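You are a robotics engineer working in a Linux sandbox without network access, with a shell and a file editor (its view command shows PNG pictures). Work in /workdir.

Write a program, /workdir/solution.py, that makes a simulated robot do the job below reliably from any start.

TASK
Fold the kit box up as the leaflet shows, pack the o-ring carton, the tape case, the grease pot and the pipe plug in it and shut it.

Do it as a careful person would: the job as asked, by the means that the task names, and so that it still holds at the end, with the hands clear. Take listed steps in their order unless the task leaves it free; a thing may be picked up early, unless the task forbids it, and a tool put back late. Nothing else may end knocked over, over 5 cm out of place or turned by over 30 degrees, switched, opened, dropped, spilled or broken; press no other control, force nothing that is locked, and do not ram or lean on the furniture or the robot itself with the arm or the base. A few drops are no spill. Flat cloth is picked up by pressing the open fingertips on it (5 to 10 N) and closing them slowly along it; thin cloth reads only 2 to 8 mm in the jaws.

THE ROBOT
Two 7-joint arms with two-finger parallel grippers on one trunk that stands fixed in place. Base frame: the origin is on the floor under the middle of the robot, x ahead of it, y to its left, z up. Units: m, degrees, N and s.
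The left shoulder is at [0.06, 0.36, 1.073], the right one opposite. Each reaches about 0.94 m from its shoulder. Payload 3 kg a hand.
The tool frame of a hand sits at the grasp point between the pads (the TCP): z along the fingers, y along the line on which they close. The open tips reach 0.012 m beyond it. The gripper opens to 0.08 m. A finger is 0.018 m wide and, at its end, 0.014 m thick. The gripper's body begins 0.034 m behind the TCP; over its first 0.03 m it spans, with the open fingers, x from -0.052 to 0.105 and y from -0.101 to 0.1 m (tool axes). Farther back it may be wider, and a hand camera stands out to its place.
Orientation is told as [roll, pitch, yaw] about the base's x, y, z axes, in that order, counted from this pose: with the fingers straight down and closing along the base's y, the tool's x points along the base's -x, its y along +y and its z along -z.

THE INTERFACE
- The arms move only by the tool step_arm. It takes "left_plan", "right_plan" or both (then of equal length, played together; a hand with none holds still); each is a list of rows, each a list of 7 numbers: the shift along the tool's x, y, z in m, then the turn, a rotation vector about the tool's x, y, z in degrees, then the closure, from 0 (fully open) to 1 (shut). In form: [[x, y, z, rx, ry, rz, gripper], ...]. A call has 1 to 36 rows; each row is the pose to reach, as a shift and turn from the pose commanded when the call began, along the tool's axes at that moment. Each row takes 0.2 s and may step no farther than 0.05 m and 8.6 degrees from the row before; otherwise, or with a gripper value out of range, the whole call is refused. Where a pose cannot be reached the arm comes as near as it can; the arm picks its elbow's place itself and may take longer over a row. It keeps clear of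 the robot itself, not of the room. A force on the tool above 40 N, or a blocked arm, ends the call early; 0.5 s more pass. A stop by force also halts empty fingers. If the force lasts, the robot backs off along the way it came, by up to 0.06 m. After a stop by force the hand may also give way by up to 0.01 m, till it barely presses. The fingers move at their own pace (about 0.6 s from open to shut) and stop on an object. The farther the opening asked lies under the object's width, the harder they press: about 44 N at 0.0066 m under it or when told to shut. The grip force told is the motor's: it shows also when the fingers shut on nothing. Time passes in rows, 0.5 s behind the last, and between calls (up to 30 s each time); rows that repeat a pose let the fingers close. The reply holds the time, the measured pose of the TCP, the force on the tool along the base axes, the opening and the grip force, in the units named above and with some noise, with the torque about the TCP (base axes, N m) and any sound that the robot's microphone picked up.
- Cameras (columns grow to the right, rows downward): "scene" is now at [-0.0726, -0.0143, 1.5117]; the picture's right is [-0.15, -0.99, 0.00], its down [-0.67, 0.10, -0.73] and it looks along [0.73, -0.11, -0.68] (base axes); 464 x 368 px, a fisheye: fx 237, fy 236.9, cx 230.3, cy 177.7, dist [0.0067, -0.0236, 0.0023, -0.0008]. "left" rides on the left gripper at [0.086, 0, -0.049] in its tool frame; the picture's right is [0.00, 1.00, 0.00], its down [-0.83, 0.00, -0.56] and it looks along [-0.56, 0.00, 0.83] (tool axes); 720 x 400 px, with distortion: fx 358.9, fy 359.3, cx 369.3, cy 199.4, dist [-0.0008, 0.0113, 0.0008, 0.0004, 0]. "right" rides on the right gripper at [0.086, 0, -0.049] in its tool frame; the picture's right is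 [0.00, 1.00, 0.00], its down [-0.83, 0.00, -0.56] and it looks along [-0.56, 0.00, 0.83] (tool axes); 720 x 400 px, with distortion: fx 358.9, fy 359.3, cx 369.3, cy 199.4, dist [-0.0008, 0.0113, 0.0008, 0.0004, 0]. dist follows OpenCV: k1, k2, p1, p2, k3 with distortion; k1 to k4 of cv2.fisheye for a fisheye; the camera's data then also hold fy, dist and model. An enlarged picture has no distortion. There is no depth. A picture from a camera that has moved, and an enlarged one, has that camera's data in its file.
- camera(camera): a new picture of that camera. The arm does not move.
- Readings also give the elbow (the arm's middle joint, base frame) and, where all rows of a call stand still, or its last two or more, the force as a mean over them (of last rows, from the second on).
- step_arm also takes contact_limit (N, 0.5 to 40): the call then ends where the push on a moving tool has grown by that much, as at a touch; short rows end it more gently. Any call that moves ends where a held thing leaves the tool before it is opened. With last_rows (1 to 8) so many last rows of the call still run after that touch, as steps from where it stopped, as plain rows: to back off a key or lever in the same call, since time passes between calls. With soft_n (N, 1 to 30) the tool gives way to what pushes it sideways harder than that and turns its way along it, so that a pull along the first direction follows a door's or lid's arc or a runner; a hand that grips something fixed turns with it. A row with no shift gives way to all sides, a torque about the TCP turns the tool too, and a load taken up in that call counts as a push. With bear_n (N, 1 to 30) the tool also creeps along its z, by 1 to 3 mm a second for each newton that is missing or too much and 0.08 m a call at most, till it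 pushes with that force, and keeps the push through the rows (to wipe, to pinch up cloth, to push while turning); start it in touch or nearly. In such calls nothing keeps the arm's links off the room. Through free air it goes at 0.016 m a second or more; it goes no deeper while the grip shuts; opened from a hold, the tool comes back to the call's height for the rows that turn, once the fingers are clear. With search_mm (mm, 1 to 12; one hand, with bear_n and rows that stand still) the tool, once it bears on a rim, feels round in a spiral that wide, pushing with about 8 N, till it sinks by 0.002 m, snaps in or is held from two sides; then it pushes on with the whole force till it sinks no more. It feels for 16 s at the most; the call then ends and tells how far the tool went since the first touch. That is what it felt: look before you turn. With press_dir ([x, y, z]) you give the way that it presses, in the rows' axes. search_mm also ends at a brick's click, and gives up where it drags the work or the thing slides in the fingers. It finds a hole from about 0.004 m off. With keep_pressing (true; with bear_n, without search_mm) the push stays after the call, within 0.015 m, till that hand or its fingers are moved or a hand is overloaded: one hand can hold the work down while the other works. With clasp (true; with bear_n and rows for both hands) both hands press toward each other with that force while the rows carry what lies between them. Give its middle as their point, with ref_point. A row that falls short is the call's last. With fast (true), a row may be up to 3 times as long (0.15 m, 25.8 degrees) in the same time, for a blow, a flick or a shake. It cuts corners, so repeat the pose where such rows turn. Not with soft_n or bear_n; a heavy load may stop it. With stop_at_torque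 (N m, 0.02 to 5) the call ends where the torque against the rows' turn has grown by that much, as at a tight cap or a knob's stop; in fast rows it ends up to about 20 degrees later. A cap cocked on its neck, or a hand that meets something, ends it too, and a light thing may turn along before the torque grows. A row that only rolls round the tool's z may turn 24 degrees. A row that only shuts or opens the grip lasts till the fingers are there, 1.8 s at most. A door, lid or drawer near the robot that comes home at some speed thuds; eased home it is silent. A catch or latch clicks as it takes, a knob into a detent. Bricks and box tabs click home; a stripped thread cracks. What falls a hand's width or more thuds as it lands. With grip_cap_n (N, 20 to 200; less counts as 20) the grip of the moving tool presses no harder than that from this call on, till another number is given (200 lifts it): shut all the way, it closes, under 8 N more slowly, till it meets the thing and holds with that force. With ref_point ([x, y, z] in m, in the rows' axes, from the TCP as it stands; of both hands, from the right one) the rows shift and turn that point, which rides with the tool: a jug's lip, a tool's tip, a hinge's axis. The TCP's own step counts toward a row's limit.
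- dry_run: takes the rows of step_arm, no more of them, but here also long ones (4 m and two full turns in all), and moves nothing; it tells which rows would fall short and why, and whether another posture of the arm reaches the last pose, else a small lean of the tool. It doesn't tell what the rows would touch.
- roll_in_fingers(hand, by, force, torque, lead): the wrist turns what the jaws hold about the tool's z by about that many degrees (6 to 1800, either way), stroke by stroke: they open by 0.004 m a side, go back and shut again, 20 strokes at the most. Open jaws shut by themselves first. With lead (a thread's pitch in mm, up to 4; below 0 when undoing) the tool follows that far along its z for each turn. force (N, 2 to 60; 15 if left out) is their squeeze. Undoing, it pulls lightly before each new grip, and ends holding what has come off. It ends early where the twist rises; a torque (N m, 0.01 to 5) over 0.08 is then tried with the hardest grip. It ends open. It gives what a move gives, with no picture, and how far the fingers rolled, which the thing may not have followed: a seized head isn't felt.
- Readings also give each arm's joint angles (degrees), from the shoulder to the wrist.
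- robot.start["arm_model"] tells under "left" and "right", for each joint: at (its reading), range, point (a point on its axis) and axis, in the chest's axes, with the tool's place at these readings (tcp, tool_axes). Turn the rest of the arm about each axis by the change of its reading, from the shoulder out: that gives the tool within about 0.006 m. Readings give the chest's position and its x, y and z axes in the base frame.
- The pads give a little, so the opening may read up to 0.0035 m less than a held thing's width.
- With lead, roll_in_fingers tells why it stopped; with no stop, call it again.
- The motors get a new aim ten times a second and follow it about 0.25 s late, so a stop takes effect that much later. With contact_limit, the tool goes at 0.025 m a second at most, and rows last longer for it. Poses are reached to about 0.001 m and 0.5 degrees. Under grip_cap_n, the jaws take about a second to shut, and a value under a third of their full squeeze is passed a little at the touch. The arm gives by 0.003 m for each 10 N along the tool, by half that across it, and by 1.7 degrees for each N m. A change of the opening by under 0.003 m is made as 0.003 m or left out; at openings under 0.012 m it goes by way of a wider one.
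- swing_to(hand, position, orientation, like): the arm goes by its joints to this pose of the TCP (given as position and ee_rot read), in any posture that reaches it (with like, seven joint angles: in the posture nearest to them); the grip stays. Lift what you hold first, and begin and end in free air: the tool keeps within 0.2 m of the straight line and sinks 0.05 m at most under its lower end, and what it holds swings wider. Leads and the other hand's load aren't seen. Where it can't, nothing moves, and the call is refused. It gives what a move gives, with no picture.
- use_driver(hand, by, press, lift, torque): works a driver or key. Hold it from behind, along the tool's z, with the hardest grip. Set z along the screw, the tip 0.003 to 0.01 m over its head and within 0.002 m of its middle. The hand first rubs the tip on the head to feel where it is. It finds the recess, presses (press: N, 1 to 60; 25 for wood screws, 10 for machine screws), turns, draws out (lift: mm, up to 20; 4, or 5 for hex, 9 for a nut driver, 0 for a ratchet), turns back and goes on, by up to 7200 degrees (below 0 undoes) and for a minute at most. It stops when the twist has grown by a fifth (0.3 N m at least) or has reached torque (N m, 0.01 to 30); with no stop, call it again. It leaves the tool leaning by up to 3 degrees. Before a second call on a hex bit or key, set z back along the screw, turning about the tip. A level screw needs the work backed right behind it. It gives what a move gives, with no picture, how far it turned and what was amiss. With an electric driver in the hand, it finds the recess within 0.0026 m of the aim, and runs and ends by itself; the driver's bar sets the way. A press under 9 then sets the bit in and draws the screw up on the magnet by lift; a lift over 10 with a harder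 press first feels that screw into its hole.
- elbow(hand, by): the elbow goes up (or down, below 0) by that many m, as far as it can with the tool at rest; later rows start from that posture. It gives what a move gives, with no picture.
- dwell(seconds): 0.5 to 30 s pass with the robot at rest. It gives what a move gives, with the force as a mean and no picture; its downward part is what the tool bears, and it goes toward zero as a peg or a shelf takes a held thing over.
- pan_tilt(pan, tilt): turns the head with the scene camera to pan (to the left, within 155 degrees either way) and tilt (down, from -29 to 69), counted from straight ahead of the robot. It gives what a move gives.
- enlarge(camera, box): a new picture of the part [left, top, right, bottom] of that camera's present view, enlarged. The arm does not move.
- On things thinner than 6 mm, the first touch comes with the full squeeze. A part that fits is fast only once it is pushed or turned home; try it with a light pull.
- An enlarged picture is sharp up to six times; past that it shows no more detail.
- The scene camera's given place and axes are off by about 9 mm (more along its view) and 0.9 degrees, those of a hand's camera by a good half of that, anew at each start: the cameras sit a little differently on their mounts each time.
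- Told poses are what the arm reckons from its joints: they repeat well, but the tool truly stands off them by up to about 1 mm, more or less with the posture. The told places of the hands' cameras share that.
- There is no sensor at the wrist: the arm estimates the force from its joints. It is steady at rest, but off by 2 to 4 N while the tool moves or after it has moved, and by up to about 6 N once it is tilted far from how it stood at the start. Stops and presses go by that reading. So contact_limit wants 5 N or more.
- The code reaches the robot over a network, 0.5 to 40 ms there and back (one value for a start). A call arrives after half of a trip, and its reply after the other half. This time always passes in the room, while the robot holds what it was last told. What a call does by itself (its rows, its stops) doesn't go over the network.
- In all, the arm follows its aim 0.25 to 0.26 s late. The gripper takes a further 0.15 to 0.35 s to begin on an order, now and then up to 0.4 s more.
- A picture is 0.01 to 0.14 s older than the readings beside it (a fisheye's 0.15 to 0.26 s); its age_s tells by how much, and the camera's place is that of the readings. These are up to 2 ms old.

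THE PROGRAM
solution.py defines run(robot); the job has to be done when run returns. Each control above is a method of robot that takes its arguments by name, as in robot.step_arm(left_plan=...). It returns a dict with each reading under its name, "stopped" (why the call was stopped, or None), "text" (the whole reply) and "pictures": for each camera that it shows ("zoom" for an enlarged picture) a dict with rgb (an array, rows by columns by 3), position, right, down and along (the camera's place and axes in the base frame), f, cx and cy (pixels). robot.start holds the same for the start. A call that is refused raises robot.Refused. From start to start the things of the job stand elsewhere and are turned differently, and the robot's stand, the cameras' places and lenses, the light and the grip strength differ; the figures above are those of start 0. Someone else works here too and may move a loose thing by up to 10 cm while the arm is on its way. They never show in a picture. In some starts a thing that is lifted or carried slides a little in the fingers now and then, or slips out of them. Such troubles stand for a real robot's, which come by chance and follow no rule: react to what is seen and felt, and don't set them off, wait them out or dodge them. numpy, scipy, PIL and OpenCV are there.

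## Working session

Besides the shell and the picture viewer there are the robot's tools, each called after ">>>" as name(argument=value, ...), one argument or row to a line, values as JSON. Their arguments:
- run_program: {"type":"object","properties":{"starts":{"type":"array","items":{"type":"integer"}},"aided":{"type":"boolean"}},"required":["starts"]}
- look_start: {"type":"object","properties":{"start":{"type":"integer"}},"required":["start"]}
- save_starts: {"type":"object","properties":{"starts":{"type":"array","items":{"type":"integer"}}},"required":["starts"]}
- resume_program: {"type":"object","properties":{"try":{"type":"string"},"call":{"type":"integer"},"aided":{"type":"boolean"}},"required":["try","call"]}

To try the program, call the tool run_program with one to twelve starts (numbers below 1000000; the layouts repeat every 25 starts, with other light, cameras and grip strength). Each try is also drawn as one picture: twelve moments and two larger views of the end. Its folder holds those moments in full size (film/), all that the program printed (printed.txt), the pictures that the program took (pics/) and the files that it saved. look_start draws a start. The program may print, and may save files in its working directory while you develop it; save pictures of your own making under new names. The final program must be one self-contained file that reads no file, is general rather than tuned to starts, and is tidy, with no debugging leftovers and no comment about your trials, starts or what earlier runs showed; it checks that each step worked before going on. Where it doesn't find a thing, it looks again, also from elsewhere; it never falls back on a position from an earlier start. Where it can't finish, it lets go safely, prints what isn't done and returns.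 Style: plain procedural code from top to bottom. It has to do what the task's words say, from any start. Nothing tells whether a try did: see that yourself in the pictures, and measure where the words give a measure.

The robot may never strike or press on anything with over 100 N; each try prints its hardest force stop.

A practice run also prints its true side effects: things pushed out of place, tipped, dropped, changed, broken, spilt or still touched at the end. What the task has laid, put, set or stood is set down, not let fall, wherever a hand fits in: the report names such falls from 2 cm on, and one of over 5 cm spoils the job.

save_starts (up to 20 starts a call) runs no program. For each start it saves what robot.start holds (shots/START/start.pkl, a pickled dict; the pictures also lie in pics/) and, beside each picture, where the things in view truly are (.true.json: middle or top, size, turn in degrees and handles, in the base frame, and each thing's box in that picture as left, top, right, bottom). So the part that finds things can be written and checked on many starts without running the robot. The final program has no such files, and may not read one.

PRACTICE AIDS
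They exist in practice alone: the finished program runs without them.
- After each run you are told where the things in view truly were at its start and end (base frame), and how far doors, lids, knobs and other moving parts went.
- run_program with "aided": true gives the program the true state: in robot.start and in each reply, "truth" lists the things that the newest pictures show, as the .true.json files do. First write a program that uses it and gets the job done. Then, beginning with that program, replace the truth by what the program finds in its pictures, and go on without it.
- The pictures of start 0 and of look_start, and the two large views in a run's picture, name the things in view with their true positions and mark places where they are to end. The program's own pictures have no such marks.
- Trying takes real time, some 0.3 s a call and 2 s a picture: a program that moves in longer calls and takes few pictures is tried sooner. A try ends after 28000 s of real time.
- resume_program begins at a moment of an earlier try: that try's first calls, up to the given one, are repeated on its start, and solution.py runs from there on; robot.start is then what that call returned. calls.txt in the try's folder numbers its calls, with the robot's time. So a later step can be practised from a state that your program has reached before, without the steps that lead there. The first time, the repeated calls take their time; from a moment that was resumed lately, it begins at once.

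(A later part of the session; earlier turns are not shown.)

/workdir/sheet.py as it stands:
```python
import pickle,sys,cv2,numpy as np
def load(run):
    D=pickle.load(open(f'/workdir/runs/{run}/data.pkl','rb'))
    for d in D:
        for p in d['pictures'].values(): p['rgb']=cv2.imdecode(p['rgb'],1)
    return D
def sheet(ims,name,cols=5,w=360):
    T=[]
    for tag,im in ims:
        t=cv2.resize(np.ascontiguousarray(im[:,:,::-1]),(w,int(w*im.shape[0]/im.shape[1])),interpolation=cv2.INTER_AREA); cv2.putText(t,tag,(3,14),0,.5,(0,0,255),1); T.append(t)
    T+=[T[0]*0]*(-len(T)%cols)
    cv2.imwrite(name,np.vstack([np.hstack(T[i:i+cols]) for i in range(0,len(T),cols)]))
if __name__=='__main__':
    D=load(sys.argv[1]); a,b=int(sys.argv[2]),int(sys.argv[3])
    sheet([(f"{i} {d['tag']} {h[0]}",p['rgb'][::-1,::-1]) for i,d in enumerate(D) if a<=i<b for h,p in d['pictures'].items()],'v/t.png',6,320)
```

```bash
cd /workdir
for r in 055_start3 055_start4 055_start5 055_start11 055_start22 052_start4; do echo == $r; grep -B1 -A7 -m1 " straddle " runs/$r/log.txt | sed -E 's/ q\[[^]]*\]//g; s/\[ +/[/g; s/ +/ /g; s/L\[[^R]*R\[/R[/' | cut -c1-150; done; grep -h -E "pitched|flap held|lifted" runs/055_start[345]/log.txt | sed -E 's/ q\[[^]]*\]//g; s/\[ +/[/g; s/ +/ /g' | cut -c1-170
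```

```text
== 055_start3
#54 upright t=128 R[92.5 -45.8 92.8] F[2. 1. -1.] g0.0 | FW=82 IW=6 LFE=89 LS=85 RFE=89 RS=91 WT=7 box[-1. -1. 4.] y-0 t1
#57 straddle t=134 R[70.4 -44.6 8.9] F[-1. 0. 4.] g36.5 | FW=90 IW=58 LFE=91 LS=90 RS=90 WT=98 box[1. -1. 2.] y1 t0
#58 pinch t=139 R[72.5 -44.9 10.3] F[3. -0. 1.] g17.0 | FW=89 IW=93 LFE=90 LS=88 WT=76 box[3. 0. 3.] y1 t1
#59 pinch t=144 R[72.7 -45.3 9.5] F[1. -0. -0.] g9.4 | FW=90 IW=107 WT=73 box[-1. 0. 2.] y1 t0
 ! 60 heard: click, click
#60 borne t=147 R[73.5 -43.3 5.2] F[-3. -7. 28.] g9.4 | IW=94 WT=86 box[-0. 1. 2.] y1 t0
#61 seated t=151 R[73.9 -43.3 4.7] F[-2. -4. 24.] g14.4 | IW=89 WT=90 box[-0. 1. 2.] y1 t0
#62 front done t=158 R[132.4 -45.6 85. ] F[1. -0. 0.] g35.5 | IW=90 WT=90 box[61. 1. 2.] y-0 t0
#64 above t=160 R[-175.5 -50.6 85. ] F[1. -1. 0.] g49.7 | RS=89 box[0. -0. 2.] y-0 t0
== 055_start4
#48 upright t=121 R[92.3 -45.5 94. ] F[-1. 0. 2.] g0.0 | FW=83 IW=6 LFE=89 LS=85 RFE=89 WT=7 box[-0. -1. 3.] y0 t1
#51 straddle t=126 R[70.2 -44.5 8.8] F[-3. 0. 6.] g36.4 | FW=90 IW=58 LFE=91 LS=91 WT=98 box[1. 0. 2.] y0 t0
#52 pinch t=131 R[72.7 -45.9 9.4] F[-1. -1. -1.] g9.2 | IW=106 LFE=90 LS=89 RS=89 WT=74 box[-0. 0. 3.] y0 t0
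 ! 53 heard: click, click
#53 borne t=134 R[73. -43.8 5.8] F[-4. -9. 26.] g9.2 | IW=99 WT=81 box[-0. 2. 2.] y0 t0
#54 seated t=138 R[73.1 -43.7 4.9] F[-3. -7. 22.] g14.3 | IW=89 WT=90 box[-0. 2. 2.] y0 t0
#55 front done t=145 R[132.7 -45.4 85.1] F[-0. 1. 1.] g35.6 | IW=90 WT=89 box[60. 3. 2.] y0 t0
#57 above t=147 R[-174.6 -50.5 85.1] F[1. -1. 1.] g49.6 | box[0. 0. 2.] y0 t0
#60 held t=149 R[-175.2 -49.7 4.7] F[-2. -5. 17.] g49.6 | box[-0. 1. 2.] y0 t0
== 055_start5
#51 upright t=123 R[92.1 -45.6 92.9] F[2. -0. -1.] g0.0 | FW=84 IW=6 LFE=89 LS=85 RFE=89 WT=6 box[-0. -0. 3.] y-1 t1
#54 straddle t=128 R[70.5 -44.8 7.9] F[-2. -0. 5.] g36.3 | FW=90 IW=58 LFE=92 LS=90 RFE=91 WT=98 box[2. 0. 2.] y0 t0
#55 pinch t=133 R[72.5 -45.2 9.8] F[0. -0. -0.] g9.0 | FW=90 IW=107 LFE=90 LS=88 RFE=90 WT=73 box[-1. 2. 3.] y-1 t0
 ! 56 heard: click, click
#56 borne t=136 R[72.8 -44.3 6.3] F[-5. -9. 31.] g9.3 | IW=98 WT=82 box[-1. 2. 2.] y-1 t0
#57 seated t=140 R[73.4 -43.9 5.5] F[-3. -7. 26.] g14.1 | IW=88 WT=91 box[-1. 2. 2.] y-1 t0
#58 front done t=148 R[132. -45.7 84.7] F[1. -1. -1.] g35.4 | IW=90 WT=90 box[59. 1. 2.] y-1 t0
#60 above t=149 R[-175.8 -50.6 85.4] F[2. -0. 1.] g49.5 | RS=89 box[0. -1. 2.] y-1 t0
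#63 held t=152 R[-175.1 -50. 5.3] F[1. -6. 24.] g49.5 | box[0. -1. 2.] y-0 t0
== 055_start11
#54 upright t=128 R[92.7 -44.7 93.3] F[3. 1. -1.] g0.0 | FW=84 IW=6 LFE=89 LS=85 RFE=89 RS=91 WT=6 box[-1. -0. 4.] y0 t1
#57 straddle t=134 R[71.1 -45. 9. ] F[-0. 2. 4.] g36.2 | FW=90 IW=58 LFE=92 LS=90 RFE=91 WT=98 box[1. 0. 2.] y1 t0
#58 pinch t=138 R[72.9 -45.3 10.2] F[2. -0. -1.] g9.1 | IW=108 LFE=90 LS=89 RFE=90 WT=72 box[-1. 1. 3.] y0 t0
 ! 59 heard: click, click
#59 borne t=142 R[73.4 -43.2 5.8] F[-2. -7. 24.] g9.3 | IW=98 WT=82 box[-1. 3. 2.] y0 t0
#60 seated t=145 R[73.4 -43.1 4.9] F[-2. -7. 21.] g14.2 | IW=89 WT=90 box[-1. 3. 2.] y0 t0
#61 front done t=153 R[133.2 -45.2 84.9] F[2. -1. -1.] g36.5 | IW=90 WT=89 box[59. 3. 2.] y0 t0
#63 above t=155 R[-174.1 -50.6 85.2] F[1. 1. -2.] g50.5 | RS=89 box[0. -0. 2.] y0 t0
#66 held t=157 R[-174.8 -49.7 4.6] F[2. -6. 17.] g50.4 | box[0. 0. 2.] y-0 t0
== 055_start22
#51 upright t=123 R[92.6 -46.2 93.7] F[2. 0. -0.] g0.0 | FW=83 IW=6 LFE=89 LS=86 RFE=89 RS=91 WT=7 box[-1. -1. 3.] y-1 t1
#54 straddle t=128 R[69.9 -44.3 8.7] F[-4. 1. 4.] g36.4 | FW=90 IW=59 LFE=91 LS=90 RS=90 WT=98 box[1. -0. 2.] y0 t0
#55 pinch t=133 R[73. -45.6 10.2] F[-1. -0. 1.] g20.8 | FW=89 IW=81 LFE=90 LS=90 WT=84 box[6. 1. 3.] y-1 t1
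#56 pinch t=138 R[73. -45.5 9.7] F[-1. 0. 1.] g9.2 | FW=90 IW=107 LS=88 RS=88 WT=73 box[-0. 1. 2.] y-1 t0
 ! 57 heard: click, click
#57 borne t=142 R[73.1 -44.1 6.3] F[-6. -7. 33.] g9.6 | IW=94 WT=86 box[-0. 1. 2.] y-1 t0
#58 seated t=145 R[73.7 -43.9 5.8] F[-4. -5. 27.] g14.4 | IW=88 WT=91 box[-0. 1. 2.] y0 t0
#59 front done t=153 R[132.7 -45.3 84.9] F[1. 0. 0.] g35.6 | IW=90 WT=90 box[59. 1. 2.] y0 t0
#61 above t=155 R[-175.3 -50.6 85.4] F[-0. -1. 0.] g49.6 | box[0. -1. 2.] y0 t0
== 052_start4
#51 upright t=126 R[92.7 -45.9 93.6] F[2. -1. 2.] g0.0 | FW=82 IW=6 LFE=88 LS=85 RFE=89 RS=91 WT=7 box[-1. -0. 4.] y-1 t1
#54 straddle t=131 R[70.1 -44.2 9.1] F[-3. -0. 5.] g36.4 | FW=90 IW=58 LFE=92 LS=91 RS=90 WT=98 box[1. 0. 2.] y0 t0
#55 pinch t=136 R[73.1 -45.6 9.2] F[-0. 0. 1.] g9.0 | IW=109 LFE=90 LS=90 RS=90 WT=71 box[-0. 0. 4.] y0 t0
#56 seated t=140 R[73.7 -43.9 7. ] F[-1. -9. 26.] g14.0 | IW=108 WT=70 box[2. 3. 2.] y0 t0
#57 front done t=147 R[132.8 -45.6 83.9] F[-1. -1. -1.] g36.1 | LS=89 box[59. 2. 2.] y0 t0
TROUBLE inner wall 108.4
real 360
#51 pitched t=124 L[-39.1 86.5 30.2] F[1. -1. 2.] g2.9 R[203.7 -45.9 14.1] F[1. -0. 0.] g0.0 | BW=7 RS=90 box[-1. 0. 12.] y1 t8
#98 flap held t=239 L[-269.2 39.6 21.1] F[1. -0. 0.] g2.9 R[45.3 -86.7 25.7] F[1. -1. -2.] g2.9 | LF=85 box[0. -0. 2.] y-0 t0
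#99 lifted t=244 L[-139.7 39.7 209.5] F[-3. -2. 3.] g2.9 R[-14.4 -87.1 25.8] F[1. -1. 0.] g2.9 | LBE=89 lid=12 LF=32 box[-60. 0. 2.] y-0 t0
#45 pitched t=117 L[-39.1 86.3 30.5] F[-0. 2. 0.] g2.8 R[203.5 -45.2 14.4] F[-2. -1. 0.] g0.0 | BW=7 RS=90 box[-1. -0. 12.] y0 t8
#91 flap held t=225 L[-269.8 39.8 21.2] F[-1. 1. 2.] g2.8 R[44.9 -86.3 25.7] F[-2. -2. 0.] g2.8 | LF=85 box[0. 0. 2.] y-0 t0
#92 lifted t=230 L[-139.7 39.8 209.9] F[2. -0. 5.] g2.8 R[-14.3 -86.8 25.8] F[-1. -2. 1.] g2.8 | BW=77 LBE=89 lid=10 LF=32 box[-59. -0. 2.] y-0 t0
#48 pitched t=119 L[-38.7 86.1 30.1] F[-0. -1. 1.] g2.7 R[203.7 -45.4 13.8] F[-0. -0. 2.] g0.0 | BW=7 RS=90 box[-0. -0. 13.] y0 t8
#94 flap held t=227 L[-269.3 40.1 21.4] F[-0. -2. 4.] g2.7 R[44.5 -86.6 26.2] F[-1. -0. 0.] g2.7 | LS=90 LF=85 box[-0. -1. 2.] y-0 t0
#95 lifted t=232 L[-139.4 39.2 210. ] F[-0. 0. 2.] g2.7 R[-14.9 -86.4 26.3] F[3. 1. 0.] g2.7 | LBE=89 lid=11 LF=32 box[-60. -0. 2.] y-0 t0
```

```bash
cd /workdir && ls && cat core.py && cat dbg.py && cat mk2.sh && cat e1.py
```

```text
__pycache__
canon.py
clash.py
core.py
dbg.py
dev.py
e1.py
e2.py
fake.py
fold.py
geo.py
keep
kin.py
last.sh
lay.py
lib0.py
logs.sh
maps.py
mk.sh
mk2.sh
off.py
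pics
runs
see.py
sheet.py
shots
solution.py
start0
steps.py
t.py
v
vt.py
import numpy as np
import cv2
from scipy.spatial.transform import Rotation

TABLE = 760.0
HANDS = ("left", "right")
DOWN = np.diag([-1.0, 1.0, -1.0])
S = {"aim": {}, "queue": {"left": [], "right": []}, "frame": np.zeros(3)}


class Trouble(Exception):
    """A step did not work."""


def sin(a):
    return np.sin(np.radians(a))


def cos(a):
    return np.cos(np.radians(a))


def turned(xy, a):
    xy = np.asarray(xy, float)
    return xy @ np.array([[cos(a), sin(a)], [-sin(a), cos(a)]])


def pose(uv, w, yaw, lean=(0, 0), gap=80):
    """Fingertip place, turn about the upright, lean of the hand's body, opening."""
    return np.array([uv[0], uv[1], w, yaw, lean[0], lean[1], gap], float)


def to_base(p):
    x, y, a = S["frame"]
    return pose(turned(p[:2], a) + (x, y), p[2], p[3] + a, turned(p[4:6], a), p[6])


def to_frame(p):
    x, y, a = S["frame"]
    return pose(turned(p[:2] - (x, y), -a), p[2], p[3] - a, turned(p[4:6], -a), p[6])


def tool(p):
    """TCP (m) and tool axes of a pose in the base frame."""
    lean = Rotation.from_rotvec([-p[5], p[4], 0], degrees=True)
    axes = (lean * Rotation.from_euler("z", p[3], degrees=True)).as_matrix() @ DOWN
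    return (p[:3] + (0, 0, TABLE) - 12 * axes[:, 2]) / 1000, axes


def measured(hand, near_yaw):
    reply = S["reply"]
    turn = Rotation.from_euler("xyz", reply[hand + "_ee_rot"], degrees=True)
    up = turn.apply([0, 0, 1])
    lean = up[:2] * np.degrees(np.arccos(min(up[2], 1))) / max(np.hypot(*up[:2]), 1e-9)
    flat = Rotation.from_rotvec([lean[1], -lean[0], 0], degrees=True) * turn
    yaw = near_yaw + (flat.as_euler("zyx", degrees=True)[0] - near_yaw + 180) % 360 - 180
    tip = np.array(reply[hand + "_position"]) * 1000 - 12 * up
    return pose(tip, tip[2] - TABLE, yaw, lean, reply[hand + "_grip_width"] * 1000)


def at(hand):
    """The last pose planned for a hand, in the working frame."""
    return to_frame((S["queue"][hand] or [S["aim"][hand]])[-1])


def to(hand, goal, step=40, turn=8.3):
    """Plan a straight move in rows of at most step mm and turn degrees."""
    start = at(hand)
    d = goal - start
    n = max(np.linalg.norm(d[:3]) / step, np.linalg.norm(d[3:6]) / turn, 1)
    n = int(np.ceil(n - 1e-6))
    for k in range(1, n + 1):
        row = start + d * k / n
        row[6] = goal[6]
        S["queue"][hand].append(to_base(row))


def shift(hand, uv=(0, 0), w=None, gap=None, step=40):
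    p = at(hand)
    p[:2] += uv
    p[2] = p[2] if w is None else w
    p[6] = p[6] if gap is None else gap
    to(hand, p, step)


def stay(hand, rows=1):
    S["queue"][hand] += [to_base(at(hand))] * rows


def sync():
    rows = max(len(q) for q in S["queue"].values())
    for hand in HANDS:
        stay(hand, rows - len(S["queue"][hand]))


def play(**options):
    """Run the planned rows; tells whether they all ran."""
    hands = [h for h in HANDS if S["queue"][h]]
    sync()
    queue, S["queue"] = S["queue"], {h: [] for h in HANDS}
    while queue[HANDS[0]]:
        n = min(36, len(queue[HANDS[0]]))
        for hand in hands:
            while max(abs(p[3] - S["aim"][hand][3]) for p in queue[hand][:n]) > 160:
                n -= 1
        plans = {}
        for hand in hands:
            origin, axes = tool(S["aim"][hand])
            plans[hand + "_plan"] = []
            for p in queue[hand][:n]:
                tcp, goal = tool(p)
                turn = Rotation.from_matrix(axes.T @ goal).as_rotvec(degrees=True)
                row = [*(axes.T @ (tcp - origin)), *turn, np.clip(1 - p[6] / 80, 0, 1)]
                plans[hand + "_plan"].append([float(x) for x in row])
        reply = call("step_arm", **plans, **options)
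        for hand in hands:
            S["aim"][hand] = queue[hand][n - 1]
        if reply["stopped"] or "out of reach" in reply["text"]:
            for hand in HANDS:
                S["aim"][hand] = np.append(measured(hand, S["aim"][hand][3])[:6], S["aim"][hand][6])
            return False
        queue = {h: q[n:] for h, q in queue.items()}
    return True


import json, time
np.set_printoptions(precision=1,suppress=True,linewidth=200)
JOINTS=True
LOG=open('log.txt','w')
def log(*a): print(*a,file=LOG); LOG.flush()
def truth(): return {t['name'].replace('kit box ',''):t for t in S['reply'].get('truth',[])}
def ang(n): return S.setdefault('ang',{}).get(n,0)
def short(n): return ''.join(w[0] for w in n.split()).upper() if ' ' in n else n
def force(h): return np.append(turned(S['reply'][h+'_contact_force'][:2],-S['frame'][2]),S['reply'][h+'_contact_force'][2])
def call(name,**kw):
    r=getattr(S['robot'],name)(**kw); S['n']=S.get('n',0)+1
    if 't' in r: S['reply']=r
    elif 'truth' in r: S['reply']=dict(S['reply'],truth=r['truth'])
    for n,t in truth().items():
        if 'now' in t: S.setdefault('ang',{})[n]=t['now']
    if name=='step_arm':
        S['last']=[h for h in HANDS if h+'_plan' in kw]
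        for l in r['text'].split('\n'):
            if not l.startswith(('t:','left_','right_','chest','head','left joints allow','right joints allow','stop')): log('   !',S['n'],l[:230])
        with open('joints.txt','a') as f: f.write(json.dumps([S['n']]+[r[h+'_joint angles'] for h in HANDS])+'\n')
        if r['stopped']: log('   STOP',S['n'],str(r['stopped'])[:200])
    return r
def keep():
    d={'aim':{h:S['aim'][h].tolist() for h in HANDS},'frame':list(map(float,S['frame'])),'n':S.get('n',0),'ang':S.get('ang',{})}
    with open('states.txt','a') as f: f.write(json.dumps(d)+'\n')
def state(tag=''):
    r=S['reply']; T=truth(); s=f"#{S.get('n',0)} {tag} t={r['t']:.0f}"
    for h in S.get('last',HANDS):
        m=to_frame(measured(h,S['aim'][h][3])); s+=f" {h[0].upper()}{m[:3]} F{force(h).round(0)} g{m[6]:.1f}"+(f" q{np.round(r[h+'_joint angles']).astype(int)[[2,4,5,6]]}" if JOINTS else '')
    s+=' | '+' '.join(f"{short(n)}={t['now']:.0f}" for n,t in sorted(T.items()) if 'now' in t and abs(t['now'])>1.5 and abs(t['now']-S.setdefault('shown',{}).get(n,0))>.7)
    S.setdefault('shown',{}).update({n:t['now'] for n,t in T.items() if 'now' in t})
    if 'kit box' in T:
        k=T['kit box']; c=np.array(k['centre'])*1000
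        s+=f" box{to_frame(pose(c,c[2]-760,0))[:3].round(0)} y{k['yaw']-90-S['frame'][2]:.0f} t{k['tilt']}"
    log(s); keep()
DRY=False
def dry_play(tag):
    sync(); Q=S['queue']; S['queue']={h:[] for h in HANDS}
    S.setdefault('real',dict(S['aim'])); n=len(Q['left'])
    idx=list(range(n-1,-1,-3))[::-1]
    for i in range(0,len(idx),24):
        args={}; part=idx[i:i+24]
        for h in HANDS:
            a=S['real'][h]; g=Q[h][part[0]]; up=a.copy(); up[2]=100; ab=g.copy(); ab[2]=max(100,g[2])
            o,ax=tool(a); args[h+'_plan']=[]
            for p in [up]+[up+(ab-up)*k for k in (.25,.5,.75,1)]+[Q[h][j] for j in part]:
                t,R=tool(p); args[h+'_plan'].append([float(x) for x in [*(ax.T@(t-o)),*Rotation.from_matrix(ax.T@R).as_rotvec(degrees=True),0]])
        S['n']+=1
        try: txt=S['robot'].dry_run(**args)['text']
        except Exception as e: txt='ERR '+str(e)
        if 'every row is in reach' not in txt or 'short' in txt:
            import re
            rows=sorted({int(x) for m in re.findall(r'fall short: row ([0-9, ]+)',txt) for x in m.replace(',',' ').split()})
            bad=[max(k,6) for k in rows if k>4]
            if bad or 'ERR' in txt:
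                log(tag,re.sub(r'; (no clear|another)[^)]*','',txt.replace('\n',' '))[:260])
                if bad: j=part[bad[0]-6]; log('    L',to_frame(Q['left'][j]).round(),'R',to_frame(Q['right'][j]).round())
    for h in HANDS:
        if Q[h]: S['aim'][h]=Q[h][-1]
def go(tag='',**kw):
    if DRY: return dry_play(tag)
    ok=play(**kw); state(tag)
    if not ok: raise Trouble(tag)
def begin(robot):
    S['robot']=robot; S['reply']=robot.start
    for h in HANDS: S['aim'][h]=measured(h,0)
    if RESUME:
        S['n']=RESUME['n']
        if 'aim' in RESUME:
            S['aim']={h:np.array(v) for h,v in RESUME['aim'].items()}; S['frame']=np.array(RESUME['frame']); S['ang']=RESUME['ang']
            assert "fk" in __import__("os").getcwd() or all(np.linalg.norm(measured(h,0)[:3]-S['aim'][h][:3])<25 for h in HANDS),'state mismatch'
        else:
            for h in HANDS:
                p,R=map(np.array,RESUME['cmd'][h]); keepr=S['reply']
                S['reply']={h+'_position':p/1000,h+'_ee_rot':Rotation.from_matrix(R@DOWN).as_euler('xyz',degrees=True),h+'_grip_width':.08*(1-RESUME['grip'][h])}
                S['aim'][h]=measured(h,{'left':-90,'right':70}[h]); S['reply']=keepr
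def locate():
    if DRY: return
    T=truth()
    if 'kit box' not in T: call('camera',camera='scene'); T=truth()
    k=T['kit box']; M=[(0,0)]; P=[k['centre'][:2]]
    ref={'back wall':(-76.5,0),'front wall':(76.5,0),'left side':(0,-86.5),'right side':(0,86.5)}
    if abs(T.get('back wall',{'now':9})['now'])<2: ref['lid']=(-124.5,0)
    if 'lid' in ref and abs(T.get('lid',{'now':9})['now'])<2: ref.update({'lid flap':(-267.4,0),'left lid wing':(-196.1,-82),'right lid wing':(-196.1,82)})
    for n,m in ref.items():
        if n in T: M.append(m); P.append(T[n]['pivot'][:2])
    M=np.array(M)@[1,1j]; P=np.array(P)@[1000,1000j]
    q=np.sum((P-P.mean())*np.conj(M-M.mean())); q/=abs(q); o=P.mean()-q*M.mean()
    S['frame']=np.array([o.real,o.imag,np.degrees(np.angle(q))])
    keep()
def dproject(c,P):
    P=np.asarray(P,float); d=P-c['position']
    x=d@c['right'];y=d@c['down'];z=d@c['along']; k=c['dist']
    r=np.hypot(x,y); th=np.arctan2(r,z); t2=th*th
    td=th*(1+k[0]*t2+k[1]*t2**2+k[2]*t2**3+k[3]*t2**4)
    return c['f']*td*x/r+c['cx'],c['fy']*td*y/r+c['cy']
SNAPS=[]
def snap(cam='scene',where=(0,0,20),half=45,tag=''):
    if DRY: return
    if cam=='scene':
        c=S.get('scene') or S['robot'].start.get('pictures',{}).get('scene') or call('camera',camera='scene')['pictures']['scene']
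        S['scene']=c
        x,y=dproject(c,(to_base(pose(where,where[2],0))[:3]+(0,0,760))/1000)
        im=call('enlarge',camera='scene',box=[int(x-half),int(y-half*.8),int(x+half),int(y+half*.8)])['pictures']['zoom']['rgb']
    else: im=call('camera',camera=cam)['pictures'][cam]['rgb'][::-1,::-1]
    im=np.ascontiguousarray(im[:,:,::-1]); s=min(500/im.shape[1],380/im.shape[0]); im=cv2.resize(im,None,fx=s,fy=s,interpolation=cv2.INTER_AREA)
    t=np.zeros((380,500,3),np.uint8); t[:im.shape[0],:im.shape[1]]=im
    cv2.putText(t,f"{S['n']} {tag}",(4,18),0,.6,(0,0,255),2); SNAPS.append(t)
    L=SNAPS+[t*0]*(-len(SNAPS)%3)
    cv2.imwrite('snaps.png',np.vstack([np.hstack(L[i:i+3]) for i in range(0,len(L),3)])); keep()
def need(name,lo,hi=200):
    if DRY: return
    if not lo<=ang(name)<=hi: raise Trouble(f'{name} {ang(name)}')
def run(robot):
    begin(robot); t0=time.time()
    try: job()
    except Trouble as e:
        log('TROUBLE',e); S['queue']={h:[] for h in HANDS}; snap()
    log('real',round(time.time()-t0))


def dry(tag,**goal):
    args={}
    for h,g in goal.items():
        a=at(h); up=a.copy(); up[2]=90; ab=g.copy(); ab[2]=90
        o,ax=tool(S['aim'][h]); args[h+'_plan']=[]
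        for p in [up]+[up+(ab-up)*k for k in (.25,.5,.75,1)]+[g]:
            t,R=tool(to_base(p)); args[h+'_plan'].append([float(x) for x in [*(ax.T@(t-o)),*Rotation.from_matrix(ax.T@R).as_rotvec(degrees=True),0]])
    try: r=call('dry_run',**args); log(tag,r['text'][:260].replace('\n',' '))
    except Exception as e: log(tag,'ERR',str(e)[:200])

import pickle
DATA=[]
def look(tag,*hands,keep=False):
    if DRY: return
    P={}; T={}
    for h in hands:
        r=call('camera',camera=h); p=dict(r['pictures'][h]); p['rgb']=cv2.imencode('.png',p['rgb'])[1]; P[h]=p; T.update(truth())
    S['reply']['truth']=list(T.values()); S.setdefault('seen',{}).update(T); before=S['frame'].copy()
    if not keep: locate()
    DATA.append(dict(tag=tag,pictures=P,truth=T,ang=dict(S.get('ang',{})),before=before,frame=S['frame'].copy(),aim={h:measured(h,S['aim'][h][3]) for h in HANDS}))
    pickle.dump(DATA,open('data.pkl','wb'))
def find(name):
    t=S['seen'][name]; return np.array(t['centre'][:2])*1000,t['yaw']
#!/bin/bash
# mk2.sh file [run call]
python3 - "$@" <<'PY'
import sys,json,glob
res=None
if len(sys.argv)>2:
    f=sorted(glob.glob(f'runs/{sys.argv[2]}*/states.txt'),key=len)[0]; n=int(sys.argv[3])
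    res=[d for d in map(json.loads,open(f)) if d['n']<=n][-1]; res['n']=n
open('solution.py','w').write(f'RESUME={res!r}\n'+''.join(open(f).read() for f in ('core.py','dbg.py','fold.py',sys.argv[1])))
PY
python3 -m py_compile solution.py
CANON={(0.565, -0.074): [534.0, -128.0], (0.641, 0.007): [569.0, -22.0], (0.546, -0.146): [498.0, -164.0], (0.643, -0.054): [569.0, -22.0], (0.543, -0.096): [534.0, -128.0], (0.605, -0.089): [569.0, -93.0], (0.549, -0.148): [498.0, -164.0], (0.641, 0.016): [569.0, -23.0], (0.64, -0.038): [569.0, -22.0], (0.612, -0.035): [569.0, -22.0], (0.638, 0.001): [569.0, -22.0], (0.611, -0.109): [534.0, -128.0], (0.643, -0.031): [569.0, -93.0], (0.666, -0.031): [569.0, -22.0], (0.621, -0.054): [569.0, -93.0], (0.648, 0.025): [569.0, -22.0], (0.628, -0.022): [569.0, -22.0], (0.618, 0.033): [569.0, -22.0], (0.631, -0.063): [569.0, -93.0], (0.541, -0.153): [498.0, -164.0], (0.614, 0.039): [569.0, -22.0], (0.61, 0.013): [569.0, -22.0]}
DEBUG=False
def job():
    S['seen']=truth(); k=truth()['kit box']['centre'][:2]
    goal=np.array([*CANON[min(CANON,key=lambda c:np.hypot(c[0]-k[0],c[1]-k[1]))],-45.])
    locate(); survey(); drag(goal)
    side_walls(); ears(); front_wall(); wings(); flap(); back_wall()
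    tray_view(np.mean([find(n)[0] for n in ITEMS if n in S['seen']],0))
    for n in ITEMS: pack(n)
    shut()
```

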